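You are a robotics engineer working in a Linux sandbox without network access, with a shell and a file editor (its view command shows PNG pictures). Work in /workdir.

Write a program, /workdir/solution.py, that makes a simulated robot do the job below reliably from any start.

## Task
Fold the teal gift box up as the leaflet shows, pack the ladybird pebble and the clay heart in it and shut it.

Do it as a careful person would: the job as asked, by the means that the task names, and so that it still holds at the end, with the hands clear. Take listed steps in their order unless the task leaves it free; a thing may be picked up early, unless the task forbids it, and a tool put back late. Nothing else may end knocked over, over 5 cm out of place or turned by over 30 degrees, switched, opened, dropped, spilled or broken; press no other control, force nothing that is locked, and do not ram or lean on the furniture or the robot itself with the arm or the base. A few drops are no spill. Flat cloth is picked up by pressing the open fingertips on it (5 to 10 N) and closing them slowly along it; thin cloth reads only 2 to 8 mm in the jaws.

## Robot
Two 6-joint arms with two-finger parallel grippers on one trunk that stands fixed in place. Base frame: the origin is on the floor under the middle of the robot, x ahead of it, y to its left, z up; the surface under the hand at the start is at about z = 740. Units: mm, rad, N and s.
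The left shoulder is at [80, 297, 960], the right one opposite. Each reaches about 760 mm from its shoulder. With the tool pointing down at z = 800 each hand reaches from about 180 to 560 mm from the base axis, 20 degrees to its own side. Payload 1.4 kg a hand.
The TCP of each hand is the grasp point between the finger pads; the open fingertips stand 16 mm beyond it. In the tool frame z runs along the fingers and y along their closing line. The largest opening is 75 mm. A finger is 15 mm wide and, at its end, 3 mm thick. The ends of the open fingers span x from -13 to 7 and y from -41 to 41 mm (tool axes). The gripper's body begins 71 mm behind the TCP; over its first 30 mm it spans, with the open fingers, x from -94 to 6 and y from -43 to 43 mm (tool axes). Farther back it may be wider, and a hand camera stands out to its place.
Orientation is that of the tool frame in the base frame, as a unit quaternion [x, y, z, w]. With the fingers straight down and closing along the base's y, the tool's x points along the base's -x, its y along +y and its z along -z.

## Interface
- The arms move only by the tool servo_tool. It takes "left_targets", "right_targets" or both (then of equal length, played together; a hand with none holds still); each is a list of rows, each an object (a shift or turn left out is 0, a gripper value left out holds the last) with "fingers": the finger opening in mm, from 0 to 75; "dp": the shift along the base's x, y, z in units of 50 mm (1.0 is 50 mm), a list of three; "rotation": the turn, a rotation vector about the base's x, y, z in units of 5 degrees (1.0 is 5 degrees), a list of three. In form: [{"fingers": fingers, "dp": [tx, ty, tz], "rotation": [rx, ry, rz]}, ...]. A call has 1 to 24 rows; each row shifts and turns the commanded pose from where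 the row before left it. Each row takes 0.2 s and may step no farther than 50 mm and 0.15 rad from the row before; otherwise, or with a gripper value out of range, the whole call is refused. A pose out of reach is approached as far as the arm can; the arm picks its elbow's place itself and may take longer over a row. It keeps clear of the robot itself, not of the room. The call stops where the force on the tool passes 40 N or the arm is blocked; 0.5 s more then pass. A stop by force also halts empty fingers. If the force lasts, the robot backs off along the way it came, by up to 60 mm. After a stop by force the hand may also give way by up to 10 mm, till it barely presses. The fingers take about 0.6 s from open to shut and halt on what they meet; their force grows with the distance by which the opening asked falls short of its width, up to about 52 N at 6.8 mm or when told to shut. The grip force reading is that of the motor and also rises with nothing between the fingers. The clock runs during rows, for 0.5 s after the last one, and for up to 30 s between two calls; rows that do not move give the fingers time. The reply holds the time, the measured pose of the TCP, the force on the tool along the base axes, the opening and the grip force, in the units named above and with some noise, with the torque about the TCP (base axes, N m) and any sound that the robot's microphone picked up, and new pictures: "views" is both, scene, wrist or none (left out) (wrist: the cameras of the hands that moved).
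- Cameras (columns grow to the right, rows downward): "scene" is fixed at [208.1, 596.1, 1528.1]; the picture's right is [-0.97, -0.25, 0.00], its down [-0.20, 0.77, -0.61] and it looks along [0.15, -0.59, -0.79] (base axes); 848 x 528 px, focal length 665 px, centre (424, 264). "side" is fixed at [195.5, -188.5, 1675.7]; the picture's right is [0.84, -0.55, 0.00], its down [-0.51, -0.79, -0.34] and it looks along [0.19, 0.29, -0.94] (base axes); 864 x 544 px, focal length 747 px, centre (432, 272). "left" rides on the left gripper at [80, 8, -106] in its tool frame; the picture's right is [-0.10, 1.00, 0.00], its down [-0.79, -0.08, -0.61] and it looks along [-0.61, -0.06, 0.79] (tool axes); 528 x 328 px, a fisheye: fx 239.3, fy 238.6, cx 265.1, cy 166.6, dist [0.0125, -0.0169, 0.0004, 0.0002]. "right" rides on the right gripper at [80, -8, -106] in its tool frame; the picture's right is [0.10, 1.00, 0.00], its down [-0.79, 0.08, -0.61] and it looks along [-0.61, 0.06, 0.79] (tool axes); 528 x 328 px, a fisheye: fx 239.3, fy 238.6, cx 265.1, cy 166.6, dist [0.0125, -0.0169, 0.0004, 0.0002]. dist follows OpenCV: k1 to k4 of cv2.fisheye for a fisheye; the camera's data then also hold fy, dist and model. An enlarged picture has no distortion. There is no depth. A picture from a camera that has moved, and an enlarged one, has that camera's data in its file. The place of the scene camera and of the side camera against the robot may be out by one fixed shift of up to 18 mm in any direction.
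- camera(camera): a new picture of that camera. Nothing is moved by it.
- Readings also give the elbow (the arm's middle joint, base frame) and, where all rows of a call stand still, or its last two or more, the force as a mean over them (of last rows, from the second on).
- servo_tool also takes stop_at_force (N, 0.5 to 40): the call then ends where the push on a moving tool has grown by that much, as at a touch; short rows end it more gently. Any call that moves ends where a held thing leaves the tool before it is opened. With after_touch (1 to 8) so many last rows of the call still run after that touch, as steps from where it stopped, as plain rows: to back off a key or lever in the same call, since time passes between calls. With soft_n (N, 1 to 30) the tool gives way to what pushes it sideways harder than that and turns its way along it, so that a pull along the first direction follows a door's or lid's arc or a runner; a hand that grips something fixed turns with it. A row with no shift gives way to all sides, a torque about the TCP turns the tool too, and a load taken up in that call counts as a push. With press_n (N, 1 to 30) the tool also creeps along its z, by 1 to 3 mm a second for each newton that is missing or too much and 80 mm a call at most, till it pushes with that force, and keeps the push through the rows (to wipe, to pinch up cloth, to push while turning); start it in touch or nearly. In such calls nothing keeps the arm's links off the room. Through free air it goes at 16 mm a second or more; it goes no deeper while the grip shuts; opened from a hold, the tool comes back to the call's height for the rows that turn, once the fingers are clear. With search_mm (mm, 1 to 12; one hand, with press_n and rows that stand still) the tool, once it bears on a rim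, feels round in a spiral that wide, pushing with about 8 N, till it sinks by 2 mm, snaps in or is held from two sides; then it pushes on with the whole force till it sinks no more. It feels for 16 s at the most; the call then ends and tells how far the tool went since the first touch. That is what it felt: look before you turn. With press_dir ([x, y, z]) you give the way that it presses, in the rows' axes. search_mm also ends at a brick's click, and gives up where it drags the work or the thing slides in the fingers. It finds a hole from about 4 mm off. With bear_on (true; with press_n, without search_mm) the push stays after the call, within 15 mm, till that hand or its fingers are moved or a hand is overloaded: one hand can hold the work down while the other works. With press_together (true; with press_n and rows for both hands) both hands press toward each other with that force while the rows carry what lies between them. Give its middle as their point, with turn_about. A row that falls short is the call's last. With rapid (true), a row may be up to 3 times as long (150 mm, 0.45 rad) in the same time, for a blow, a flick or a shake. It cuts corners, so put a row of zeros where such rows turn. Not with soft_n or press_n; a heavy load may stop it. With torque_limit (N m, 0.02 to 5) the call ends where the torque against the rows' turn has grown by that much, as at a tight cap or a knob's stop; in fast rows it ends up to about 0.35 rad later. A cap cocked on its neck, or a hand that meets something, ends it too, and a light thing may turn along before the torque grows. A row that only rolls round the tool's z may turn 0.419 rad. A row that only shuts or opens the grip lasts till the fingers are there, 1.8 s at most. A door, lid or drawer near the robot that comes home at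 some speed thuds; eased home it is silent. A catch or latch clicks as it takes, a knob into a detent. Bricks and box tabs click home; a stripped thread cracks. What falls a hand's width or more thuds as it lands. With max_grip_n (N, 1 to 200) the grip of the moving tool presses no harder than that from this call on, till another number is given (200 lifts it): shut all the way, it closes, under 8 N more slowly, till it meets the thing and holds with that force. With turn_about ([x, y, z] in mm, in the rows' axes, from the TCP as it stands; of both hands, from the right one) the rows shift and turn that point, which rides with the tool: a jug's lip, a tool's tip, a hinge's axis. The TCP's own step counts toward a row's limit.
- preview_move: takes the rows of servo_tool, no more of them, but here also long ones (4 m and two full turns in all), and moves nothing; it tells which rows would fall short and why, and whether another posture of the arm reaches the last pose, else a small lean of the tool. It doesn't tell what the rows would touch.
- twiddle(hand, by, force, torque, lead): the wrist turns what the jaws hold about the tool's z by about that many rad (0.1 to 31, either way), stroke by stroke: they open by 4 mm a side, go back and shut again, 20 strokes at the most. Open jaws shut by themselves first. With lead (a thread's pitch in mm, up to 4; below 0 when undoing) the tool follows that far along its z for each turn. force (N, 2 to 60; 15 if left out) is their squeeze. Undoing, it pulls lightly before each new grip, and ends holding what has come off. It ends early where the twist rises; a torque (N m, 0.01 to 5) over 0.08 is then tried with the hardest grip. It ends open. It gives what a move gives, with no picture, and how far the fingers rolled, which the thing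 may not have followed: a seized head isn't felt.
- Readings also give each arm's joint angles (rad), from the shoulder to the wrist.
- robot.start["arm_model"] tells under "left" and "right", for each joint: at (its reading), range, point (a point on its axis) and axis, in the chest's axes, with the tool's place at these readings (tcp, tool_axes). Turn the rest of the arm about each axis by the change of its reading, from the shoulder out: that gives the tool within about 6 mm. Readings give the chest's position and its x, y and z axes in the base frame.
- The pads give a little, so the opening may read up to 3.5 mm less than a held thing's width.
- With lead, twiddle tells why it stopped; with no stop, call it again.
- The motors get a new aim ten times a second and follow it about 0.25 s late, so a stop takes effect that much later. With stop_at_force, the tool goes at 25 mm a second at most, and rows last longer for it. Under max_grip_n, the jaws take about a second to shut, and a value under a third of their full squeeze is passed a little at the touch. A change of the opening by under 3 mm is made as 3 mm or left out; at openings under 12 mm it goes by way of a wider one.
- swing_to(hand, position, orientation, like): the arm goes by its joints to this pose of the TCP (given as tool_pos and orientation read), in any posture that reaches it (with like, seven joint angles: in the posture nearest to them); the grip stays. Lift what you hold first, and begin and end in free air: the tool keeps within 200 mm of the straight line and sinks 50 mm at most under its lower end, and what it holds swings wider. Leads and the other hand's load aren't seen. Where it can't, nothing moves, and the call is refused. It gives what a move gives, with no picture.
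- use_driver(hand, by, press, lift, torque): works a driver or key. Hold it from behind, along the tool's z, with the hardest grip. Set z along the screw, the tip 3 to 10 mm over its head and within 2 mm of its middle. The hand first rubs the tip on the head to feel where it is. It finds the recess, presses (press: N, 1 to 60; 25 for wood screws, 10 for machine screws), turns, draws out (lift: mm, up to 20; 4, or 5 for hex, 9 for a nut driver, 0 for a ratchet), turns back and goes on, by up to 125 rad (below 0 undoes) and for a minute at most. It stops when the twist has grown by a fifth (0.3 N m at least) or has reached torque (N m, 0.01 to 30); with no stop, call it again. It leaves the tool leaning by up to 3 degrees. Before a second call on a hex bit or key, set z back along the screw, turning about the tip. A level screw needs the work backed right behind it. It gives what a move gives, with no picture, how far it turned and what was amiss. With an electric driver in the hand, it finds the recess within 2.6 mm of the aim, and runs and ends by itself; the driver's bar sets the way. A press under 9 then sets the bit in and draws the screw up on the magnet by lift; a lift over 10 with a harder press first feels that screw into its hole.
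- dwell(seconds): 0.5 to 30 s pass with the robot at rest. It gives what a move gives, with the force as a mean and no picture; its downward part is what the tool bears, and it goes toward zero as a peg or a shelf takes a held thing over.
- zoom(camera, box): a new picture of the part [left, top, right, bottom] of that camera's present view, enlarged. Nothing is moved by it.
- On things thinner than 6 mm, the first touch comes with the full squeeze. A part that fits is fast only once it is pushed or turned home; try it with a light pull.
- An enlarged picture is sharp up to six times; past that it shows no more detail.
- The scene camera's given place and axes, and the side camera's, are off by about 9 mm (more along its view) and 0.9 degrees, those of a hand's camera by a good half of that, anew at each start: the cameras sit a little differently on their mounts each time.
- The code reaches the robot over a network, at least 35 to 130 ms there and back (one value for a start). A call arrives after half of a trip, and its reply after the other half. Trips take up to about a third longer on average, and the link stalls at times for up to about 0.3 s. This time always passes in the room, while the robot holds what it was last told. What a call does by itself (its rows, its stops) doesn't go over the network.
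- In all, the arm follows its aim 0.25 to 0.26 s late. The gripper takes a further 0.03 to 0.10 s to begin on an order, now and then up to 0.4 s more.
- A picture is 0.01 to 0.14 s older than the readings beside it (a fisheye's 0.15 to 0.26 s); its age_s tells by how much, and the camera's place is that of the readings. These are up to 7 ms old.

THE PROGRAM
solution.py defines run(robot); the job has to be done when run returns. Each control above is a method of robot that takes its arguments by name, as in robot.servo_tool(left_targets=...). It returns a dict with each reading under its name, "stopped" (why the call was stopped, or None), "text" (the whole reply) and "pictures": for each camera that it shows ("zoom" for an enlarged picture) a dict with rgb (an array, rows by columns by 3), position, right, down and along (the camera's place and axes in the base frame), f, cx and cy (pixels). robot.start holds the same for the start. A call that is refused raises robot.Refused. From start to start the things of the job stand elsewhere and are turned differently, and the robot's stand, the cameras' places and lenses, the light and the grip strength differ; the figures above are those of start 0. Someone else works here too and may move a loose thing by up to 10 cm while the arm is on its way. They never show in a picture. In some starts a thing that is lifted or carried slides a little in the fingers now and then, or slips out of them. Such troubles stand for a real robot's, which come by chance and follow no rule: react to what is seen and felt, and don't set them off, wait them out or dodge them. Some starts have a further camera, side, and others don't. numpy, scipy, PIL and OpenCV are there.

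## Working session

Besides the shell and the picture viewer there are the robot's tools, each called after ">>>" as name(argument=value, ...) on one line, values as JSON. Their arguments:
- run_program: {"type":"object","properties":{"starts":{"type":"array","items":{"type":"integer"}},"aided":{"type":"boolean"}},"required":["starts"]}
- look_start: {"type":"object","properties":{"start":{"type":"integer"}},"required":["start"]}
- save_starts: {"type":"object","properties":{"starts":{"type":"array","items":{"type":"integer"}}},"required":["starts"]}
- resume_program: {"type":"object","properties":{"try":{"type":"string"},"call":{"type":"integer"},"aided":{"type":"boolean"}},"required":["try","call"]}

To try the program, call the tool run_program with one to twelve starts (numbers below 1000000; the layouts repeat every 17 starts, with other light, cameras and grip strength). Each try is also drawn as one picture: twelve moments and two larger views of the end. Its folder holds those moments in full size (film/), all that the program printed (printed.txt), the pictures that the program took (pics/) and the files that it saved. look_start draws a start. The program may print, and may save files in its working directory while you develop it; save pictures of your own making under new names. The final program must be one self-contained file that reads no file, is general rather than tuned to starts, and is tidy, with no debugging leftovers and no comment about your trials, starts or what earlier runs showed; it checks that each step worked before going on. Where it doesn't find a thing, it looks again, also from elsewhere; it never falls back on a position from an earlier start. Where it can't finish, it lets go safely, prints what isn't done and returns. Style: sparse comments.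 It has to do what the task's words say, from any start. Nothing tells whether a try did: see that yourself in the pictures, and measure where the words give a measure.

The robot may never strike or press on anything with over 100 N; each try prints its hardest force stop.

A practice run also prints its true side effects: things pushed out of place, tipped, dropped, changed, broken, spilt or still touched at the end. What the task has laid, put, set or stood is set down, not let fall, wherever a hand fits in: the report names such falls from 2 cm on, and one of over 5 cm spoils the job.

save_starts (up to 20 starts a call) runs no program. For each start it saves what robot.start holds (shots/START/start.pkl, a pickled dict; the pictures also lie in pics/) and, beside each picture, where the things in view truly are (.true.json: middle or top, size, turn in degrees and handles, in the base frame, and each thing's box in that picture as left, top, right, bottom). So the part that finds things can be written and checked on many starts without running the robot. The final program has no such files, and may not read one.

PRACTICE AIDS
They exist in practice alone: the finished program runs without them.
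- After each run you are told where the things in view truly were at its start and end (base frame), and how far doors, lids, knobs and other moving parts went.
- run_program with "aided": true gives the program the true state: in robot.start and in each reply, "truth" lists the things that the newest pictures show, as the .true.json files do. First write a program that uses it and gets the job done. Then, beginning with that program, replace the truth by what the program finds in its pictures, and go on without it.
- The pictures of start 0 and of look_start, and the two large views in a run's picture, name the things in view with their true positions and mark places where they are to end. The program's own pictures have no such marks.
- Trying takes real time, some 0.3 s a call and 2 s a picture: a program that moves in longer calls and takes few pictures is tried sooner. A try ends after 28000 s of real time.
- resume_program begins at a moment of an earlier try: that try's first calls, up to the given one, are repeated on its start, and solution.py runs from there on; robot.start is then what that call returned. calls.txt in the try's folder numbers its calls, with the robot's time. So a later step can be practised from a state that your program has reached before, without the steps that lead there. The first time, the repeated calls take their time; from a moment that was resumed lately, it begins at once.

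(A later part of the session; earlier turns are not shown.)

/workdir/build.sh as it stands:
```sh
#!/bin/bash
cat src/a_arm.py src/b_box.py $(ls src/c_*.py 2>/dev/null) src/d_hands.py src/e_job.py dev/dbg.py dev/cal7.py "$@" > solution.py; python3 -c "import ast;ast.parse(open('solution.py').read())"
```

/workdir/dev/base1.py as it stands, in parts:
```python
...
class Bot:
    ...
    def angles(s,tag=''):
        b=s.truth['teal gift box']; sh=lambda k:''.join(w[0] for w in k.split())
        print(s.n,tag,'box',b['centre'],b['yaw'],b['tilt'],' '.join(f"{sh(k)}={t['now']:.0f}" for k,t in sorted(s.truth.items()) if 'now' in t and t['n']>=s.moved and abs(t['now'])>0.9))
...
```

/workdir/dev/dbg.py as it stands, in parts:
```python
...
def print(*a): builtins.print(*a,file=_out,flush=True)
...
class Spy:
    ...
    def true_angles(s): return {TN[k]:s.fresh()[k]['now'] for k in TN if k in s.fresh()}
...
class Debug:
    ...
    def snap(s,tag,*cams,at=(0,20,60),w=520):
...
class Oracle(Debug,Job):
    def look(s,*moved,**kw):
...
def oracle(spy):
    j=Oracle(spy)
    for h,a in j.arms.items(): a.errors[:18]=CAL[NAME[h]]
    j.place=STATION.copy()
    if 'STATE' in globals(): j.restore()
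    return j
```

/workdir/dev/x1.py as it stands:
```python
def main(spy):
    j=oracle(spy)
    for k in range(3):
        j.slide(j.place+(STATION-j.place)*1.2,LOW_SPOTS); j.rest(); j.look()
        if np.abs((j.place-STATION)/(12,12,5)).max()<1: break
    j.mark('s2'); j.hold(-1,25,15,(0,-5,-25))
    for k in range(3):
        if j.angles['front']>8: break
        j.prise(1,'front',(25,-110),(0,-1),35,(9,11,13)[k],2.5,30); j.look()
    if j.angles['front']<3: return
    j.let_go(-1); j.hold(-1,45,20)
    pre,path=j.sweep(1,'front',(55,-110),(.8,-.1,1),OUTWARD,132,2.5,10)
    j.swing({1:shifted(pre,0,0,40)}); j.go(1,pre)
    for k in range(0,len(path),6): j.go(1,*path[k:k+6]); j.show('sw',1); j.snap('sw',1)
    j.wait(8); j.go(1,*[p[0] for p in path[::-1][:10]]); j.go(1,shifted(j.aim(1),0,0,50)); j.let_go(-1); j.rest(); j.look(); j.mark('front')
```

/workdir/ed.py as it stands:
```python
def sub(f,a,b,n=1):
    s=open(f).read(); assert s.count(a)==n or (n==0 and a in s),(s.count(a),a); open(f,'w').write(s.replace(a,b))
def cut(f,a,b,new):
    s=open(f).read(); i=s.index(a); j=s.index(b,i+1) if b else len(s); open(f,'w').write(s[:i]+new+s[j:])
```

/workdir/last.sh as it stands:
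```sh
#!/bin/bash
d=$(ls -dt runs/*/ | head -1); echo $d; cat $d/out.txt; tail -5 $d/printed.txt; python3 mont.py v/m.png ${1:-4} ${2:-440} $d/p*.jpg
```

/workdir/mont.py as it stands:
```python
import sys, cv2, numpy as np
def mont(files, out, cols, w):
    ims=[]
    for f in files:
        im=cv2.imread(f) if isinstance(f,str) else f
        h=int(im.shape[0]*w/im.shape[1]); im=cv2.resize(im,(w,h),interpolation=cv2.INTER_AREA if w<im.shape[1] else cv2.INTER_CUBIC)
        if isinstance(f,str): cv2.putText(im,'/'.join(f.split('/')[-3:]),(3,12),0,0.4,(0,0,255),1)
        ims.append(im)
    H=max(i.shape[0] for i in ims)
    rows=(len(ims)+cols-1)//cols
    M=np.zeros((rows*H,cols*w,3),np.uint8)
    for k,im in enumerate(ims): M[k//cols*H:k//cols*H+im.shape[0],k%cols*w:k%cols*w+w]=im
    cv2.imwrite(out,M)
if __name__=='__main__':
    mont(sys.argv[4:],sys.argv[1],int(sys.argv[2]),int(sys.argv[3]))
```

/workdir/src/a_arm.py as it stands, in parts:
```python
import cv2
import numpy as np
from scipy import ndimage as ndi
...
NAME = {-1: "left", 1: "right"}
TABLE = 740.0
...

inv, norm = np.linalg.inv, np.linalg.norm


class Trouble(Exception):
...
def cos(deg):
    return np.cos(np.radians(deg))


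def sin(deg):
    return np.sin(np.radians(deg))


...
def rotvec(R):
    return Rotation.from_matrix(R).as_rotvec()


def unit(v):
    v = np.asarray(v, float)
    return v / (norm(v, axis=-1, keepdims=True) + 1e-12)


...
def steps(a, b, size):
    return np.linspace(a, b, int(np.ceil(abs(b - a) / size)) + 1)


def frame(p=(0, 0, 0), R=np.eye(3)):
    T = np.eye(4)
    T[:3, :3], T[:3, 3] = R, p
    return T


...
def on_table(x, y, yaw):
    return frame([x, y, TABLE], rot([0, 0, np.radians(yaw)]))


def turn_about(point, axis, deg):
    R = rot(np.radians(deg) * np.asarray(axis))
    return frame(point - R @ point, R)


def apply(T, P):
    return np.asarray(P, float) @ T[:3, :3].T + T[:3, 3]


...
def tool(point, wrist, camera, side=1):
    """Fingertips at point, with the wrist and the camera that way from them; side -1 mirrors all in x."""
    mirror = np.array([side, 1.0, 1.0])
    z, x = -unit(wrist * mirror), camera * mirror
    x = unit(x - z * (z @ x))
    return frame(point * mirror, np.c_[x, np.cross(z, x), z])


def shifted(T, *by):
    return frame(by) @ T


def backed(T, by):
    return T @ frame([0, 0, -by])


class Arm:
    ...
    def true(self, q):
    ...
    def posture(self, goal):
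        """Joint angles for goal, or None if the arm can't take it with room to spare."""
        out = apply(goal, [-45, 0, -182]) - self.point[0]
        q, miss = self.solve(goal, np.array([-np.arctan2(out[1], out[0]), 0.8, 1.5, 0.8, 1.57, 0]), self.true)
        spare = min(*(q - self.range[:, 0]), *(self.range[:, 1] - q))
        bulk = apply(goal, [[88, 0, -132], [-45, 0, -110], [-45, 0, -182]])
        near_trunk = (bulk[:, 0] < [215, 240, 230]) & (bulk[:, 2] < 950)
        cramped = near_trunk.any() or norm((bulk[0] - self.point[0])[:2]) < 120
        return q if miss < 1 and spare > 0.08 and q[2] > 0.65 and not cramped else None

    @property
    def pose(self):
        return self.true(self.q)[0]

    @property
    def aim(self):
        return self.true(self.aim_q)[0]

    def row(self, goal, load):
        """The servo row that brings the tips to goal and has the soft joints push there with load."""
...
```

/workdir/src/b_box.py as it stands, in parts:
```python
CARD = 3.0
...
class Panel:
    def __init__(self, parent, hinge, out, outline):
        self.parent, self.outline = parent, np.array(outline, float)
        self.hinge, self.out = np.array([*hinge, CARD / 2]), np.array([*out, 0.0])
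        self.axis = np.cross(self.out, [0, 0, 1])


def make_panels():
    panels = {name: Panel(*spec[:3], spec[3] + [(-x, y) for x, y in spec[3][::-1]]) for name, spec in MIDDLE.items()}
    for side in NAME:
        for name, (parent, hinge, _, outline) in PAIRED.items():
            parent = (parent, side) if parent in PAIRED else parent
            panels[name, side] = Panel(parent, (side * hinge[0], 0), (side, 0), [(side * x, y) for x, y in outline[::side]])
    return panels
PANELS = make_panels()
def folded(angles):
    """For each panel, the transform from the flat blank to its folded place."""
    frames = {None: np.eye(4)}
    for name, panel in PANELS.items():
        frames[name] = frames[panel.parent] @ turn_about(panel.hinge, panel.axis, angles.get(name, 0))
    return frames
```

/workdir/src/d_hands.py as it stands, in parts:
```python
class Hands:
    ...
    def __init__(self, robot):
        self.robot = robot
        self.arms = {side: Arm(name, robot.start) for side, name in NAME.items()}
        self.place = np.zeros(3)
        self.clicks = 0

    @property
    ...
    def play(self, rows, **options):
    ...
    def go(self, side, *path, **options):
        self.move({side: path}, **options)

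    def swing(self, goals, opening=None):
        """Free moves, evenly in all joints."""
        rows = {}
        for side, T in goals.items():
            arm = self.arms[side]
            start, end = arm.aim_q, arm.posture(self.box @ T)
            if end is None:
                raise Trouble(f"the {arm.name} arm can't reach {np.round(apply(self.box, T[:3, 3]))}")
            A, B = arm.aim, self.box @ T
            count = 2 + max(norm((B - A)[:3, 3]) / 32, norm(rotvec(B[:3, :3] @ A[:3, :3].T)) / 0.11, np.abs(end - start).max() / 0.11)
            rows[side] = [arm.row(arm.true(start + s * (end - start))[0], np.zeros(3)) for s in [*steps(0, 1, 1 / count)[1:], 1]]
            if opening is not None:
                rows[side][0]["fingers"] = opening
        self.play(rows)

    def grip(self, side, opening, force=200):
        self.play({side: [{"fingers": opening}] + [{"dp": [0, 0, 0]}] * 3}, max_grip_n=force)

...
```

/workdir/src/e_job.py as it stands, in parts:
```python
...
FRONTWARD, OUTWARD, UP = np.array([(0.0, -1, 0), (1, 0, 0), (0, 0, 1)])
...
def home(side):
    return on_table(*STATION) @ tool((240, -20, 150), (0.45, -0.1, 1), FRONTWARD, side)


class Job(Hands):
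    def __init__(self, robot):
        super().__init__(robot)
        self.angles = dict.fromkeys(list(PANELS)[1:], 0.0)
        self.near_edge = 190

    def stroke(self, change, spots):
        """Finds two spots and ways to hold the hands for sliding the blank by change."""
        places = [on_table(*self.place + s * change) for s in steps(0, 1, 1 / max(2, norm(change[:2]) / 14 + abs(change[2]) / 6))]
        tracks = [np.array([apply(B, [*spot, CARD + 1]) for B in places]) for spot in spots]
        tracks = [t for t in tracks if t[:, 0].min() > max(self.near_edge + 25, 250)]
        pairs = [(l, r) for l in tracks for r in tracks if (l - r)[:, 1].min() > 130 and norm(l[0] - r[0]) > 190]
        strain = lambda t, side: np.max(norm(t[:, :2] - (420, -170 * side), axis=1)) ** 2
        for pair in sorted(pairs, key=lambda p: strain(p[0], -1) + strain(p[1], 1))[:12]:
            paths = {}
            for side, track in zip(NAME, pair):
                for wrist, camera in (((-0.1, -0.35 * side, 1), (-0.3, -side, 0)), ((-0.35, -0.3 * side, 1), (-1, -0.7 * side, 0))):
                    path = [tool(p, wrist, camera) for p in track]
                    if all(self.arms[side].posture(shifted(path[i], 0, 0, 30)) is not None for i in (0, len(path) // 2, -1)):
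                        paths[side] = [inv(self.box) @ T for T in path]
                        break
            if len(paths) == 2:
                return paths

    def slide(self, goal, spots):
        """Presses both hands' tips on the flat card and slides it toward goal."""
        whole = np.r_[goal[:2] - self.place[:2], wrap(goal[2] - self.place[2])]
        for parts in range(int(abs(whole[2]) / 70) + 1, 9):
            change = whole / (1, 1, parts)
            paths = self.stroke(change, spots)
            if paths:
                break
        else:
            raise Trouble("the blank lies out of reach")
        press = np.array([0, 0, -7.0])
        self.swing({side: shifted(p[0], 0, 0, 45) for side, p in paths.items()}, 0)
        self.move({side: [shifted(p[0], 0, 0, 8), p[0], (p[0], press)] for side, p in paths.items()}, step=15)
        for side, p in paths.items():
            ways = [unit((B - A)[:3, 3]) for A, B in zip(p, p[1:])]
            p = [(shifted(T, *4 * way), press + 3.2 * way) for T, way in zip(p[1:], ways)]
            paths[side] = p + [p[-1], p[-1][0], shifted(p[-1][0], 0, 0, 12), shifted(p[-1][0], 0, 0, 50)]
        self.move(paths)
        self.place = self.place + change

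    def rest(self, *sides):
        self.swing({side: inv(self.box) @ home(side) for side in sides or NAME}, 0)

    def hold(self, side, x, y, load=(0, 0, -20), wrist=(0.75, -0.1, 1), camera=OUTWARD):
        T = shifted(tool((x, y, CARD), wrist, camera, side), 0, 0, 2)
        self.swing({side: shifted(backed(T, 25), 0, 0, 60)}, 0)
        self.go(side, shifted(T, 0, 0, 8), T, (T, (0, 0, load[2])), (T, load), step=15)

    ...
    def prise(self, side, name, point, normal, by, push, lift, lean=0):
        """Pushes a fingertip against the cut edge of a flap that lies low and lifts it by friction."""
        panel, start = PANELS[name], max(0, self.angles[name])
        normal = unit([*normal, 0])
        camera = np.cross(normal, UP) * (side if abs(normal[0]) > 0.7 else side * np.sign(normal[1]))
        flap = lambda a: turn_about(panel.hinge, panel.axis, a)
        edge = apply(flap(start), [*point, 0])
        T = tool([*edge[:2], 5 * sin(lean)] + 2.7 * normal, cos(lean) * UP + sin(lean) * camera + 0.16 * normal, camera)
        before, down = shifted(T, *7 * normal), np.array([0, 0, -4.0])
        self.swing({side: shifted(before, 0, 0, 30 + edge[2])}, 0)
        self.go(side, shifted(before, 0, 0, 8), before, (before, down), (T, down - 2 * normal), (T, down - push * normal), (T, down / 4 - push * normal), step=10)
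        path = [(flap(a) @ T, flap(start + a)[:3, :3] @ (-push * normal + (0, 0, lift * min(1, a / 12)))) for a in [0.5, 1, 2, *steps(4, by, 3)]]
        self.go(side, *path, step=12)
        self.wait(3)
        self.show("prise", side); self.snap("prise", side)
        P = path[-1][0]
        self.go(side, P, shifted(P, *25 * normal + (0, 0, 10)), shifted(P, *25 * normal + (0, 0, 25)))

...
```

View /workdir/v/m.png

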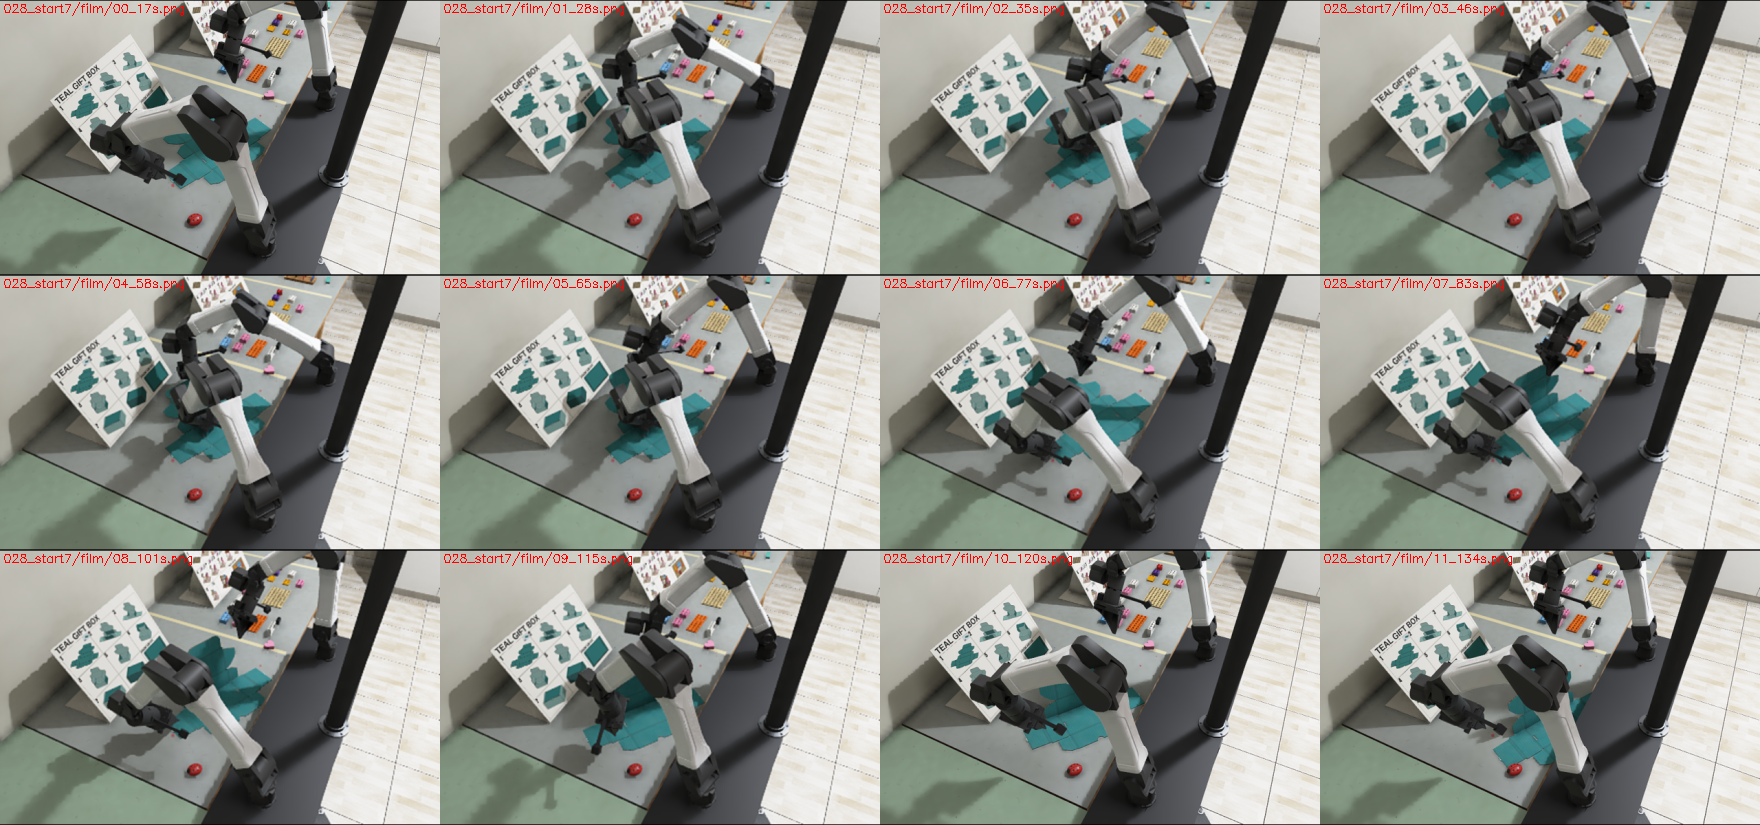

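```bash
cd /workdir && python3 - <<'E'
from ed import *
sub('src/a_arm.py','''
inv, norm =''','''
# Balls (x, y, z, radius) that cover a finger and the rest of the hand, from the fingertips.
FINGER = np.array([(0, 0, -5, 5), (-6, 0, -17, 9), (-3, 0, -33, 9), (-23, 0, -33, 10), (-9, 3, -55, 15), (-36, 3, -55, 16), (-12, 9, -76, 19), (-48, 8, -76, 21)])
PALM = np.array([(x, y, -102, 21) for x in (-13, -45, -77) for y in (-27, 0, 27)] + [(-45, 0, -138, 35), (-45, 0, -178, 40), (22, 0, -115, 12), (48, 0, -122, 14), (88, 0, -132, 32)])

inv, norm =''')
sub('src/a_arm.py','''    @property
    def pose(''','''    def balls(self, q, opening):
        T, points, axes = self.true(q)
        finger = FINGER + (0, opening / 2, 0, 0)
        hand = np.r_[finger, finger * (1, -1, 1, 1), PALM]
        links = [apply(T, [-45, 0, -182]) + 68 * axes[4], *np.linspace(points[3], points[2], 5)]
        return np.c_[np.r_[apply(T, hand[:, :3]), links], np.r_[hand[:, 3], [40] * 6]]

    @property
    def pose(''')
sub('src/b_box.py','''        self.axis = np.cross(self.out, [0, 0, 1])
''','''        self.axis = np.cross(self.out, [0, 0, 1])
        self.normals = unit(np.roll(self.outline, -1, 0) - self.outline)[:, ::-1] * (1, -1)

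    def beyond(self, P):
        return (P[..., :2] @ self.normals.T - np.sum(self.normals * self.outline, 1)).max(-1)

    def distance(self, P):
        return np.hypot(np.maximum(self.beyond(P), 0), P[..., 2] - CARD / 2)
''')
sub('src/d_hands.py','''        self.clicks = 0
''','''        self.angles = dict.fromkeys(list(PANELS)[1:], 0.0)
        self.obstacles = np.array([(0.0, 0, 0, 1)])
        self.clicks = 0
''')
cut('src/d_hands.py','    def swing(','    def grip(','''    def room(self, side, postures, opening=0, angles=None, alone=False):
        """How far the arm stays from everything, for each posture and each of its balls."""
        balls = np.array([self.arms[side].balls(q, opening) for q in postures])
        P, other = balls[..., :3], self.arms[-side]
        things = self.obstacles if alone else np.r_[self.obstacles, other.balls(other.aim_q, other.opening) + (0, 0, 0, 8)]
        frames = folded(angles or self.angles)
        gaps = [panel.distance(apply(inv(self.box @ frames[name]), P)) for name, panel in PANELS.items()]
        gaps += [P[..., 2] - TABLE, np.maximum(P[..., 0] - 170, P[..., 2] - 900)]
        gaps += [(norm(P[:, :, None] - things[:, :3], axis=-1) - things[:, 3]).min(-1)]
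        return np.min(gaps, 0) - balls[..., 3]

    def route(self, side, goal, opening):
        """The shortest clear chain of postures to goal, by way of up to two others."""
        arm = self.arms[side]
        ends = [arm.aim_q, arm.posture(goal)]
        if ends[1] is None:
            raise Trouble(f"the {arm.name} arm can't reach {np.round(goal[:3, 3])}")
        first, last = self.room(side, ends, opening)
        span = lambda a, b: norm((a - b) * (400, 400, 350, 250, 200, 110), axis=-1)

        @cache
        def lack(i, k):
            qs = nodes[i] + np.outer(steps(0, 1, 18 / (1 + span(nodes[i], nodes[k]))), nodes[k] - nodes[i])
            need = np.minimum(first - 8 + 0.08 * span(qs, ends[0])[:, None], last - 8 + 0.08 * span(qs, ends[1])[:, None])
            return max(0, (np.minimum(need, 18) - self.room(side, qs, opening)).max())

        nodes, near = list(ends), ([], [])
        if not lack(0, 1):
            return ends
        for T, group in zip((arm.aim, goal), near):
            for back, out, up in product((0, 70), (0, 70, 170), (0, 50, 120, 200)):
                q = arm.posture(shifted(T, -back, -side * out, up))
                if q is not None:
                    group.append(len(nodes))
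                    nodes.append(q)
        chains = sorted(((0, i, k, 1) for i, k in product(*near)), key=lambda c: sum(span(nodes[i], nodes[k]) for i, k in zip(c, c[1:])))
        for slack in (0, 6, 12, 20):
            for chain in chains:
                if all(lack(chain[i], chain[i + 1]) <= slack for i in (0, 2, 1)):
                    return [nodes[i] for i in chain]
        raise Trouble(f"the {arm.name} arm has no clear way")

    def swing(self, side, goal, opening=None):
        """A free move, evenly in all joints."""
        arm, rows = self.arms[side], []
        chain = self.route(side, self.box @ goal, max(arm.opening, opening or 0))
        for start, end in zip(chain, chain[1:]):
            A, B = arm.true(start)[0], arm.true(end)[0]
            count = 1 + 1.1 * max(norm((B - A)[:3, 3]) / 34, norm(rotvec(B[:3, :3] @ A[:3, :3].T)) / 0.12, np.abs(end - start).max() / 0.12)
            rows += [arm.row(arm.true(start + s * (end - start))[0], np.zeros(3)) for s in [*steps(0, 1, 1 / count)[1:], 1]]
        if opening is not None:
            rows[0]["fingers"] = opening
        self.play({side: rows})

''')
sub('src/a_arm.py','import cv2\n','from functools import cache\nfrom itertools import product\n\nimport cv2\n')
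f='src/e_job.py'
sub(f,"        self.angles = dict.fromkeys(list(PANELS)[1:], 0.0)\n","")
sub(f,"        self.swing({side: shifted(p[0], 0, 0, 45) for side, p in paths.items()}, 0)\n","        for side, p in paths.items():\n            self.swing(side, shifted(p[0], 0, 0, 30), 0)\n")
sub(f,"        self.swing({side: inv(self.box) @ home(side) for side in sides or NAME}, 0)\n","        for side in sides or NAME:\n            self.swing(side, inv(self.box) @ home(side), 0)\n")
sub(f,"self.swing({side: shifted(backed(T, 25), 0, 0, 60)}, 0)","self.swing(side, shifted(backed(T, 15), 0, 0, 20), 0)")
sub(f,"shifted(backed(T, 25), 0, 0, 60)","shifted(backed(T, 15), 0, 0, 20)")
sub(f,"self.swing({side: shifted(before, 0, 0, 30 + edge[2])}, 0)","self.swing(side, shifted(before, 0, 0, 25 + edge[2]), 0)")
sub(f,"shifted(p[-1][0], 0, 0, 50)","shifted(p[-1][0], 0, 0, 30)")
cut(f,'    def stroke(','    def slide(','''    def stroke(self, change, spots):
        """Finds two spots and ways to hold the hands for sliding the blank by change."""
        places = [on_table(*self.place + s * change) for s in steps(0, 1, 1 / max(2, norm(change[:2]) / 14 + abs(change[2]) / 6))]
        tracks = [np.array([apply(B, [*spot, CARD + 1]) for B in places]) for spot in spots]
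        tracks = [t for t in tracks if t[:, 0].min() > max(self.near_edge + 25, 250)]
        start = self.place

        @cache
        def way(side, i):
            for wrist, camera in (((-0.1, -0.45 * side, 1), (-0.3, -side, 0)), ((-0.35, -0.3 * side, 1), (-1, -0.7 * side, 0)), ((0.1, -0.7 * side, 1), (0.2, -side, 0))):
                path, fits = [tool(p, wrist, camera) for p in tracks[i]], True
                for s in (0, 1, 0.5):
                    q = self.arms[side].posture(shifted(path[int(s * (len(path) - 1))], 0, 0, 25)) if fits else None
                    self.place = start + s * change
                    fits = q is not None and self.room(side, [q], alone=True).min() > 12
                self.place = start
                if fits:
                    return [inv(self.box) @ T for T in path]

        strain = lambda side, i: np.max(norm(tracks[i][:, :2] - (420, -170 * side), axis=1)) ** 2
        pairs = [(l, r) for l, r in product(range(len(tracks)), repeat=2) if (tracks[l] - tracks[r])[:, 1].min() > 130 and norm(tracks[l][0] - tracks[r][0]) > 190]
        for l, r in sorted(pairs, key=lambda p: strain(-1, p[0]) + strain(1, p[1])):
            if way(-1, l) and way(1, r):
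                return {-1: way(-1, l), 1: way(1, r)}

''')
sub('dev/x1.py','j.swing({1:shifted(pre,0,0,40)})','j.swing(1,shifted(pre,0,0,40))')
E
./build.sh runs/027_start7/mark_back.txt dev/x1.py
```

```text
(no output)
```

>>> resume_program(try="027_start7", call=69, aided=true)

```text
start 7: the program ran to its end; ended at 185 s after 45 calls; force stops 0; side effects: gift box is still touched; picture: runs/029_start7/film.png
truly, at the start (base frame, mm): teal gift box middle [364.0, -8.0, 741.0], turned -98.0 degrees; ladybird pebble middle [286.0, 249.0, 751.0], turned -126.0 degrees; teal gift box inside top [368.0, -8.0, 743.0], turned -98.0 degrees; clay heart middle [290.0, -398.0, 748.0], turned -104.0 degrees; teal gift box right inner wall middle [340.0, -187.0, 741.0], turned to -0.0 degrees (shut 90.0, open 0.0); teal gift box right wall top middle [345.0, -154.0, 741.0], turned to -0.0 degrees (shut 90.0, open 0.0); teal gift box right outer wall middle [349.0, -121.0, 741.0], turned to -0.0 degrees (shut 90.0, open 0.0); teal gift box right back ear middle [428.0, -118.0, 741.0], turned to 0.0 degrees (shut 90.0, open 0.0); teal gift box right lid wing middle [507.0, -122.0, 741.0], turned to 0.0 degrees (shut 90.0, open 0.0); teal gift box right front ear middle [273.0, -98.0, 741.0], turned to -0.0 degrees (shut 90.0, open 0.0); teal gift box left front ear middle [300.0, 103.0, 741.0], turned to -0.0 degrees (shut 90.0, open 0.0); teal gift box front wall middle [286.0, 3.0, 741.0], turned to 0.0 degrees (shut 90.0, open 0.0); teal gift box back wall middle [443.0, -18.0, 741.0], turned to -0.0 degrees (shut 90.0, open 0.0); teal gift box left outer wall middle [379.0, 105.0, 741.0], turned to -0.0 degrees (shut 90.0, open 0.0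); teal gift box left wall top middle [384.0, 139.0, 741.0], turned to -0.0 degrees (shut 90.0, open 0.0); teal gift box lid middle [520.0, -28.0, 741.0], turned to -0.0 degrees (shut 90.0, open 0.0)
truly, at the end (base frame, mm): teal gift box middle [406.0, 1.0, 741.0], turned -88.0 degrees; ladybird pebble middle [286.0, 249.0, 751.0], turned -126.0 degrees; teal gift box inside top [410.0, 2.0, 743.0], turned -88.0 degrees; clay heart middle [290.0, -398.0, 748.0], turned -104.0 degrees; teal gift box back wall middle [465.0, 4.0, 771.0], turned to 71.6 degrees (shut 90.0, open 0.0); teal gift box left outer wall middle [401.0, 115.0, 742.0], turned to 0.1 degrees (shut 90.0, open 0.0); teal gift box left back ear middle [460.0, 105.0, 769.0], turned to -0.6 degrees (shut 90.0, open 0.0); teal gift box front wall middle [327.0, -2.0, 741.0], turned to 0.0 degrees (shut 90.0, open 0.0); teal gift box left front ear middle [324.0, 99.0, 742.0], turned to 1.2 degrees (shut 90.0, open 0.0); teal gift box left wall top middle [400.0, 149.0, 742.0], turned to -0.0 degrees (shut 90.0, open 0.0); teal gift box lid middle [489.0, 5.0, 844.0], turned to 0.2 degrees (shut 90.0, open 0.0); teal gift box right front ear middle [333.0, -103.0, 742.0], turned to 0.2 degrees (shut 90.0, open 0.0); teal gift box left lid wing middle [485.0, 99.0, 844.0], turned to 0.0 degrees (shut 90.0, open 0.0); teal gift box left inner wall middle [399.0, 182.0, 742.0], turned to 0.0 degrees (shut 90.0, open 0.0); teal gift box right back ear middle [469.0, -97.0, 769.0], turned to -0.6 degrees (shut 90.0, open 0.0); teal gift box right outer wall middle [411.0, -112.0, 742.0], turned to 0.2 degrees (shut 90.0, open 0.0)
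truly, parts that move: teal gift box right inner wall turns from 90 (shut) to 0 (open) degrees: -0 at the start, -0 to -0 on the way, 0 at the end; teal gift box right wall top turns from 90 (shut) to 0 (open) degrees: -0 at the start, -0 to 0.1 on the way, 0.1 at the end; teal gift box right outer wall turns from 90 (shut) to 0 (open) degrees: -0 at the start, -0 to 0.2 on the way, 0.2 at the end; teal gift box right back ear turns from 90 (shut) to 0 (open) degrees: 0 at the start, -0.6 to 0 on the way, -0.6 at the end; teal gift box right lid wing turns from 90 (shut) to 0 (open) degrees: 0 at the start, 0 to 1.5 on the way, 1.4 at the end; teal gift box right front ear turns from 90 (shut) to 0 (open) degrees: -0 at the start, -0 to 0.2 on the way, 0.2 at the end; teal gift box left front ear turns from 90 (shut) to 0 (open) degrees: -0 at the start, -0 to 1.4 on the way, 1.2 at the end; teal gift box front wall turns from 90 (shut) to 0 (open) degrees: 0 at the start, 0 to 0.1 on the way, 0 at the end
```

```bash
cd /workdir && ./last.sh 4 440
```

```text
runs/029_start7/
81 t=130 look [399.0, 1.0, 741.0] -93.0 0 
MARK s2 81
88 prise R p [ 18.8 -81.1  48.9] err [-6.2 19.5 10. ] F [  7.4 -14.7   9.6] o 0.0 q [ 38.  34. 104.  32.  56. -51.]
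89 t=152 prise [399.0, 1.0, 741.0] -93.0 0 back=72
94 t=155 look [399.0, 1.0, 741.0] -93.0 0 back=72
98 prise R p [ 20.5 -74.   48.8] err [-4.5 26.7 10. ] F [  7.4 -15.4  10.8] o 0.0 q [ 38.  34. 105.  31.  57. -52.]
99 t=166 prise [401.0, 1.0, 741.0] -91.0 0 back=72
104 t=169 look [401.0, 1.0, 741.0] -91.0 0 back=72
108 prise R p [ 16.9 -57.5  52.5] err [-8.1 43.1 13.6] F [  8.7 -14.9  12.1] o 0.0 q [ 37.  34. 102.  32.  58. -55.]
109 t=182 prise [406.0, 1.0, 741.0] -88.0 0 back=72
114 t=184 look [406.0, 1.0, 741.0] -88.0 0 back=72
```

View /workdir/v/m.png

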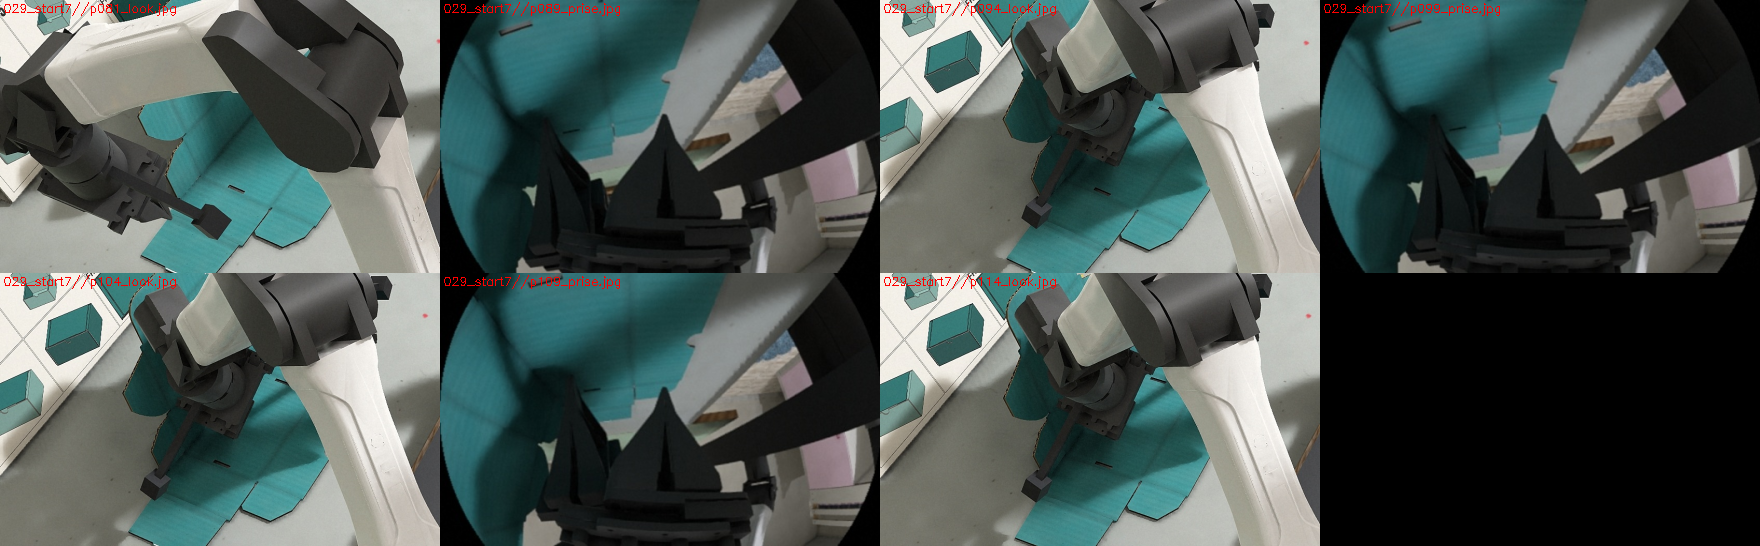

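```bash
cd /workdir && cat > dev/x2.py <<'E'
def main(spy):
    j=oracle(spy); j.hold(-1,35,10,(0,-7,-27),(.95,-.1,1))
    def trial(kind,tilt,lean,push,lift=2.5,down=4):
        side=1; name='front'; panel=PANELS[name]; n=FRONTWARD; camera=OUTWARD
        flap=lambda a:turn_about(panel.hinge,panel.axis,a); edge=np.array([25 if lean else 60,-110,0.])
        o=56 if kind=='pad' else 0
        T=tool(edge+(0,0,5*sin(lean)),cos(lean)*UP+sin(lean)*camera+np.tan(np.radians(tilt))*n,camera)
        if o: T=turn_about(edge,panel.axis,-tilt)@tool(edge+(0,0,5*sin(lean)),cos(lean)*UP+sin(lean)*camera,camera)
        T=T@frame([0,(-o/2 if o else 2.7)*np.sign(T[:3,1]@n),0])
        before,down=shifted(T,*7*n),np.array([0,0,-down])
        j.swing(side,shifted(before,0,0,20),o)
        j.go(side,shifted(before,0,0,8),before,(before,down),(T,down-2*n),(T,down-push*n),(T,down/4-push*n),step=10)
        log=f'{kind} {tilt} {lean} {push}: {(j.pose(1)-j.aim(1))[1:3,3]}'
        for As in ([1,2,3],[4.5,6],[7.5,9],[10.5,12]):
            path=[(flap(a)@T,flap(a)[:3,:3]@(-push*n+(0,0,lift*min(1,a/12)))) for a in As]
            j.go(side,*path,views='wrist'); e=(j.pose(1)-j.aim(1))[1:3,3]; A=spy.true_angles().get('front',-9); log+=f' | {As[-1]} {e} {A:.1f}'
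            if e[0]>15: break
        P=path[-1][0]; j.go(side,P,shifted(P,*15*n+(0,0,10))); j.look(); print(log)
    for a in (('outer',9,30,9),('outer',20,30,9),('outer',0,30,9),('pad',5,30,9),('pad',5,30,6),('outer',9,0,8),('pad',5,0,8),('pad',5,0,6)): trial(*a)
E
./build.sh runs/029_start7/mark_s2.txt dev/x2.py
```

```text
(no output)
```

>>> resume_program(try="029_start7", call=81, aided=true)

```text
start 7: the program ran to its end; ended at 149 s after 14 calls; force stops 0; side effects: gift box is still touched; picture: runs/030_start7/film.png
truly, at the start (base frame, mm): teal gift box middle [364.0, -8.0, 741.0], turned -98.0 degrees; ladybird pebble middle [286.0, 249.0, 751.0], turned -126.0 degrees; teal gift box inside top [368.0, -8.0, 743.0], turned -98.0 degrees; clay heart middle [290.0, -398.0, 748.0], turned -104.0 degrees; teal gift box right inner wall middle [340.0, -187.0, 741.0], turned to -0.0 degrees (shut 90.0, open 0.0); teal gift box right wall top middle [345.0, -154.0, 741.0], turned to -0.0 degrees (shut 90.0, open 0.0); teal gift box right outer wall middle [349.0, -121.0, 741.0], turned to -0.0 degrees (shut 90.0, open 0.0); teal gift box right back ear middle [428.0, -118.0, 741.0], turned to 0.0 degrees (shut 90.0, open 0.0); teal gift box right lid wing middle [507.0, -122.0, 741.0], turned to 0.0 degrees (shut 90.0, open 0.0); teal gift box right front ear middle [273.0, -98.0, 741.0], turned to -0.0 degrees (shut 90.0, open 0.0); teal gift box left front ear middle [300.0, 103.0, 741.0], turned to -0.0 degrees (shut 90.0, open 0.0); teal gift box front wall middle [286.0, 3.0, 741.0], turned to 0.0 degrees (shut 90.0, open 0.0); teal gift box back wall middle [443.0, -18.0, 741.0], turned to -0.0 degrees (shut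 90.0, open 0.0); teal gift box left outer wall middle [379.0, 105.0, 741.0], turned to -0.0 degrees (shut 90.0, open 0.0); teal gift box left wall top middle [384.0, 139.0, 741.0], turned to -0.0 degrees (shut 90.0, open 0.0); teal gift box lid middle [520.0, -28.0, 741.0], turned to -0.0 degrees (shut 90.0, open 0.0)
truly, at the end (base frame, mm): teal gift box middle [399.0, 1.0, 741.0], turned -92.0 degrees; ladybird pebble middle [286.0, 249.0, 751.0], turned -126.0 degrees; teal gift box inside top [403.0, 0.0, 743.0], turned -92.0 degrees; clay heart middle [290.0, -398.0, 748.0], turned -104.0 degrees; teal gift box front wall middle [320.0, 4.0, 742.0], turned to 0.0 degrees (shut 90.0, open 0.0); teal gift box left outer wall middle [404.0, 114.0, 742.0], turned to 0.1 degrees (shut 90.0, open 0.0); teal gift box back wall middle [458.0, -2.0, 771.0], turned to 71.6 degrees (shut 90.0, open 0.0); teal gift box left back ear middle [462.0, 99.0, 769.0], turned to -0.6 degrees (shut 90.0, open 0.0); teal gift box right front ear middle [317.0, -97.0, 742.0], turned to 0.0 degrees (shut 90.0, open 0.0); teal gift box left wall top middle [405.0, 148.0, 742.0], turned to -0.0 degrees (shut 90.0, open 0.0); teal gift box left front ear middle [325.0, 105.0, 742.0], turned to 1.3 degrees (shut 90.0, open 0.0); teal gift box left lid wing middle [486.0, 91.0, 844.0], turned to 0.0 degrees (shut 90.0, open 0.0); teal gift box lid middle [482.0, -3.0, 845.0], turned to 0.3 degrees (shut 90.0, open 0.0); teal gift box left inner wall middle [407.0, 181.0, 742.0], turned to 0.0 degrees (shut 90.0, open 0.0); teal gift box right outer wall middle [394.0, -113.0, 742.0], turned to 0.0 degrees (shut 90.0, open 0.0); teal gift box right back ear middle [453.0, -103.0, 769.0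], turned to -0.6 degrees (shut 90.0, open 0.0)
truly, parts that move: teal gift box right inner wall turns from 90 (shut) to 0 (open) degrees: -0 at the start, -0 to -0 on the way, 0 at the end; teal gift box right wall top turns from 90 (shut) to 0 (open) degrees: -0 at the start, -0 to 0.1 on the way, 0.1 at the end; teal gift box right outer wall turns from 90 (shut) to 0 (open) degrees: -0 at the start, -0 to -0 on the way, 0 at the end; teal gift box right back ear turns from 90 (shut) to 0 (open) degrees: 0 at the start, -0.6 to 0 on the way, -0.6 at the end; teal gift box right lid wing turns from 90 (shut) to 0 (open) degrees: 0 at the start, 0 to 1.5 on the way, 1.4 at the end; teal gift box right front ear turns from 90 (shut) to 0 (open) degrees: -0 at the start, -0 to -0 on the way, 0 at the end; teal gift box left front ear turns from 90 (shut) to 0 (open) degrees: -0 at the start, -0 to 1.4 on the way, 1.3 at the end; teal gift box front wall turns from 90 (shut) to 0 (open) degrees: 0 at the start, 0 to 9.3 on the way, 0 at the end
```

```bash
cd /workdir && cat $(ls -dt runs/*/ | head -1)/out.txt
```

```text
95 t=149 look [399.0, 1.0, 741.0] -92.0 0 back=72
outer 9 30 9: [5.8 2. ] | 3 [6.2 1.1] 2.0 | 6 [6.5 0.1] 4.1 | 9 [ 6.2 -1.5] 5.8 | 12 [ 6.5 -0.8] 9.3
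TROUBLE the right arm can't reach [279. -19. 761.]
```

```bash
cd /workdir && python3 - <<'E'
from ed import *
sub('dev/x2.py',"([1,2,3],[4.5,6],[7.5,9],[10.5,12])","([1,2,3,4.5,6,7.5,9,10.5,12],[14,16,18],[20,22,24],[26,28,30],[32,34,36])")
cut('dev/x2.py',"    for a in (('outer',9,30,9)",None,"    trial('outer',9,38,9); j.snap('e',1)\n")
sub('dev/x2.py',"log+=f' | {As[-1]} {e} {A:.1f}'","log+=f' | {As[-1]} {e} {A:.1f} room {j.room(1,[j.arms[1].q])[0,16:].min():.0f}'")
E
./build.sh runs/029_start7/mark_s2.txt dev/x2.py
```

```text
(no output)
```

>>> resume_program(try="029_start7", call=81, aided=true)

```text
start 7: the program ran to its end; ended at 149 s after 13 calls; force stops 0; side effects: gift box is still touched; picture: runs/031_start7/film.png
truly, at the start (base frame, mm): teal gift box middle [364.0, -8.0, 741.0], turned -98.0 degrees; ladybird pebble middle [286.0, 249.0, 751.0], turned -126.0 degrees; teal gift box inside top [368.0, -8.0, 743.0], turned -98.0 degrees; clay heart middle [290.0, -398.0, 748.0], turned -104.0 degrees; teal gift box right inner wall middle [340.0, -187.0, 741.0], turned to -0.0 degrees (shut 90.0, open 0.0); teal gift box right wall top middle [345.0, -154.0, 741.0], turned to -0.0 degrees (shut 90.0, open 0.0); teal gift box right outer wall middle [349.0, -121.0, 741.0], turned to -0.0 degrees (shut 90.0, open 0.0); teal gift box right back ear middle [428.0, -118.0, 741.0], turned to 0.0 degrees (shut 90.0, open 0.0); teal gift box right lid wing middle [507.0, -122.0, 741.0], turned to 0.0 degrees (shut 90.0, open 0.0); teal gift box right front ear middle [273.0, -98.0, 741.0], turned to -0.0 degrees (shut 90.0, open 0.0); teal gift box left front ear middle [300.0, 103.0, 741.0], turned to -0.0 degrees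 (shut 90.0, open 0.0); teal gift box front wall middle [286.0, 3.0, 741.0], turned to 0.0 degrees (shut 90.0, open 0.0); teal gift box back wall middle [443.0, -18.0, 741.0], turned to -0.0 degrees (shut 90.0, open 0.0); teal gift box left outer wall middle [379.0, 105.0, 741.0], turned to -0.0 degrees (shut 90.0, open 0.0); teal gift box left wall top middle [384.0, 139.0, 741.0], turned to -0.0 degrees (shut 90.0, open 0.0); teal gift box lid middle [520.0, -28.0, 741.0], turned to -0.0 degrees (shut 90.0, open 0.0)
truly, at the end (base frame, mm): teal gift box middle [399.0, 1.0, 741.0], turned -92.0 degrees; ladybird pebble middle [286.0, 249.0, 751.0], turned -126.0 degrees; teal gift box inside top [403.0, 0.0, 743.0], turned -92.0 degrees; clay heart middle [290.0, -398.0, 748.0], turned -104.0 degrees; teal gift box left outer wall middle [404.0, 115.0, 742.0], turned to 0.0 degrees (shut 90.0, open 0.0); teal gift box back wall middle [458.0, -2.0, 771.0], turned to 71.6 degrees (shut 90.0, open 0.0); teal gift box front wall middle [320.0, 4.0, 742.0], turned to 0.1 degrees (shut 90.0, open 0.0); teal gift box left back ear middle [462.0, 100.0, 769.0], turned to -0.6 degrees (shut 90.0, open 0.0); teal gift box right front ear middle [317.0, -98.0, 742.0], turned to 0.0 degrees (shut 90.0, open 0.0); teal gift box left wall top middle [405.0, 148.0, 742.0], turned to -0.0 degrees (shut 90.0, open 0.0); teal gift box left front ear middle [325.0, 105.0, 742.0], turned to 1.3 degrees (shut 90.0, open 0.0); teal gift box left lid wing middle [486.0, 91.0, 844.0], turned to 0.0 degrees (shut 90.0, open 0.0); teal gift box lid middle [482.0, -3.0, 845.0], turned to 0.3 degrees (shut 90.0, open 0.0); teal gift box left inner wall middle [406.0, 181.0, 742.0], turned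 to 0.0 degrees (shut 90.0, open 0.0); teal gift box right outer wall middle [395.0, -113.0, 742.0], turned to 0.0 degrees (shut 90.0, open 0.0); teal gift box right back ear middle [454.0, -103.0, 769.0], turned to -0.6 degrees (shut 90.0, open 0.0)
truly, parts that move: teal gift box right inner wall turns from 90 (shut) to 0 (open) degrees: -0 at the start, -0 to -0 on the way, 0 at the end; teal gift box right wall top turns from 90 (shut) to 0 (open) degrees: -0 at the start, -0 to 0.1 on the way, 0.1 at the end; teal gift box right outer wall turns from 90 (shut) to 0 (open) degrees: -0 at the start, -0 to -0 on the way, 0 at the end; teal gift box right back ear turns from 90 (shut) to 0 (open) degrees: 0 at the start, -0.6 to 0 on the way, -0.6 at the end; teal gift box right lid wing turns from 90 (shut) to 0 (open) degrees: 0 at the start, 0 to 1.4 on the way, 1.4 at the end; teal gift box right front ear turns from 90 (shut) to 0 (open) degrees: -0 at the start, -0 to -0 on the way, 0 at the end; teal gift box left front ear turns from 90 (shut) to 0 (open) degrees: -0 at the start, -0 to 1.3 on the way, 1.3 at the end; teal gift box front wall turns from 90 (shut) to 0 (open) degrees: 0 at the start, 0 to 8.9 on the way, 0.1 at the end
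```

```bash
cd /workdir && cat $(ls -dt runs/*/ | head -1)/out.txt
```

```text
93 t=149 look [399.0, 1.0, 741.0] -92.0 0 back=72
outer 9 38 9: [6.2 1.4] | 12 [ 6.5 -2. ] 8.9 room 32 | 18 [68.7 19.8] 0.1 room 31
94 t=149 e [399.0, 1.0, 741.0] -92.0 0 back=72
```

```bash
cd /workdir && python3 - <<'E'
from ed import *
cut('dev/x2.py',"    trial('outer',9,38,9)",None,"""    for a in (('pad',4,30,5),('pad',4,0,5),('pad',4,30,7),('pad',4,0,7),('outer',9,0,9),('pad',4,30,9),('pad',4,0,9),('outer',9,30,12)):
        trial(*a)
        if j.angles['front']>3: break
""")
sub('dev/x2.py',"25 if lean else 60","35 if lean else 68")
E
./build.sh runs/029_start7/mark_s2.txt dev/x2.py
```

```text
(no output)
```

>>> resume_program(try="029_start7", call=81, aided=true)

```text
start 7: the program ran to its end; ended at 143 s after 4 calls; force stops 1, the hardest at 40 N; side effects: gift box is still touched; picture: runs/032_start7/film.png
truly, at the start (base frame, mm): teal gift box middle [364.0, -8.0, 741.0], turned -98.0 degrees; ladybird pebble middle [286.0, 249.0, 751.0], turned -126.0 degrees; teal gift box inside top [368.0, -8.0, 743.0], turned -98.0 degrees; clay heart middle [290.0, -398.0, 748.0], turned -104.0 degrees; teal gift box right inner wall middle [340.0, -187.0, 741.0], turned to -0.0 degrees (shut 90.0, open 0.0); teal gift box right wall top middle [345.0, -154.0, 741.0], turned to -0.0 degrees (shut 90.0, open 0.0); teal gift box right outer wall middle [349.0, -121.0, 741.0], turned to -0.0 degrees (shut 90.0, open 0.0); teal gift box right back ear middle [428.0, -118.0, 741.0], turned to 0.0 degrees (shut 90.0, open 0.0); teal gift box right lid wing middle [507.0, -122.0, 741.0], turned to 0.0 degrees (shut 90.0, open 0.0); teal gift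 box right front ear middle [273.0, -98.0, 741.0], turned to -0.0 degrees (shut 90.0, open 0.0); teal gift box left front ear middle [300.0, 103.0, 741.0], turned to -0.0 degrees (shut 90.0, open 0.0); teal gift box front wall middle [286.0, 3.0, 741.0], turned to 0.0 degrees (shut 90.0, open 0.0); teal gift box back wall middle [443.0, -18.0, 741.0], turned to -0.0 degrees (shut 90.0, open 0.0); teal gift box left outer wall middle [379.0, 105.0, 741.0], turned to -0.0 degrees (shut 90.0, open 0.0); teal gift box left wall top middle [384.0, 139.0, 741.0], turned to -0.0 degrees (shut 90.0, open 0.0); teal gift box lid middle [520.0, -28.0, 741.0], turned to -0.0 degrees (shut 90.0, open 0.0)
truly, at the end (base frame, mm): teal gift box middle [400.0, 0.0, 741.0], turned -93.0 degrees; ladybird pebble middle [286.0, 249.0, 751.0], turned -126.0 degrees; teal gift box inside top [404.0, -1.0, 743.0], turned -93.0 degrees; clay heart middle [290.0, -398.0, 748.0], turned -104.0 degrees; teal gift box front wall middle [321.0, 3.0, 742.0], turned to 0.3 degrees (shut 90.0, open 0.0); teal gift box right front ear middle [317.0, -98.0, 742.0], turned to 0.0 degrees (shut 90.0, open 0.0); teal gift box back wall middle [458.0, -3.0, 771.0], turned to 71.6 degrees (shut 90.0, open 0.0); teal gift box left outer wall middle [405.0, 114.0, 742.0], turned to 0.1 degrees (shut 90.0, open 0.0); teal gift box left back ear middle [463.0, 98.0, 769.0], turned to -0.6 degrees (shut 90.0, open 0.0); teal gift box left wall top middle [407.0, 147.0, 742.0], turned to -0.0 degrees (shut 90.0, open 0.0); teal gift box left front ear middle [326.0, 104.0, 742.0], turned to 1.3 degrees (shut 90.0, open 0.0); teal gift box right outer wall middle [394.0, -114.0, 742.0], turned to 0.0 degrees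 (shut 90.0, open 0.0); teal gift box lid middle [483.0, -4.0, 845.0], turned to 0.3 degrees (shut 90.0, open 0.0); teal gift box left lid wing middle [487.0, 90.0, 844.0], turned to 0.0 degrees (shut 90.0, open 0.0); teal gift box right wall top middle [393.0, -148.0, 742.0], turned to 0.1 degrees (shut 90.0, open 0.0); teal gift box left inner wall middle [408.0, 180.0, 742.0], turned to 0.0 degrees (shut 90.0, open 0.0)
truly, parts that move: teal gift box right inner wall turns from 90 (shut) to 0 (open) degrees: -0 at the start, -0 to -0 on the way, 0 at the end; teal gift box right wall top turns from 90 (shut) to 0 (open) degrees: -0 at the start, -0 to 0.1 on the way, 0.1 at the end; teal gift box right outer wall turns from 90 (shut) to 0 (open) degrees: -0 at the start, -0 to -0 on the way, 0 at the end; teal gift box right back ear turns from 90 (shut) to 0 (open) degrees: 0 at the start, -0.6 to 0 on the way, -0.6 at the end; teal gift box right lid wing turns from 90 (shut) to 0 (open) degrees: 0 at the start, 0 to 1.4 on the way, 1.4 at the end; teal gift box right front ear turns from 90 (shut) to 0 (open) degrees: -0 at the start, -0 to -0 on the way, 0 at the end; teal gift box left front ear turns from 90 (shut) to 0 (open) degrees: -0 at the start, -0 to 1.3 on the way, 1.3 at the end; teal gift box front wall turns from 90 (shut) to 0 (open) degrees: 0 at the start, 0 to 0.3 on the way, 0.3 at the end
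```

```bash
cd /workdir && cat $(ls -dt runs/*/ | head -1)/out.txt
```

```text
  >> 85 stops so far: 1, the hardest at 40 N
  >> 85 stopped in row 7 (left hand): the force on the tool passed its limit at 40 N (the readings are from after the stop); the commanded pose is now the measured one
TROUBLE a move was cut short (stopped in row 7 (left hand): the force on the tool passed its limit at 40 N (the readings are from after the stop); the commanded pose is now the measured one)
```

```bash
cd /workdir && sed -i 's/(0,-7,-27)/(0,-6,-19)/' dev/x2.py && ./build.sh runs/029_start7/mark_s2.txt dev/x2.py
```

```text
(no output)
```

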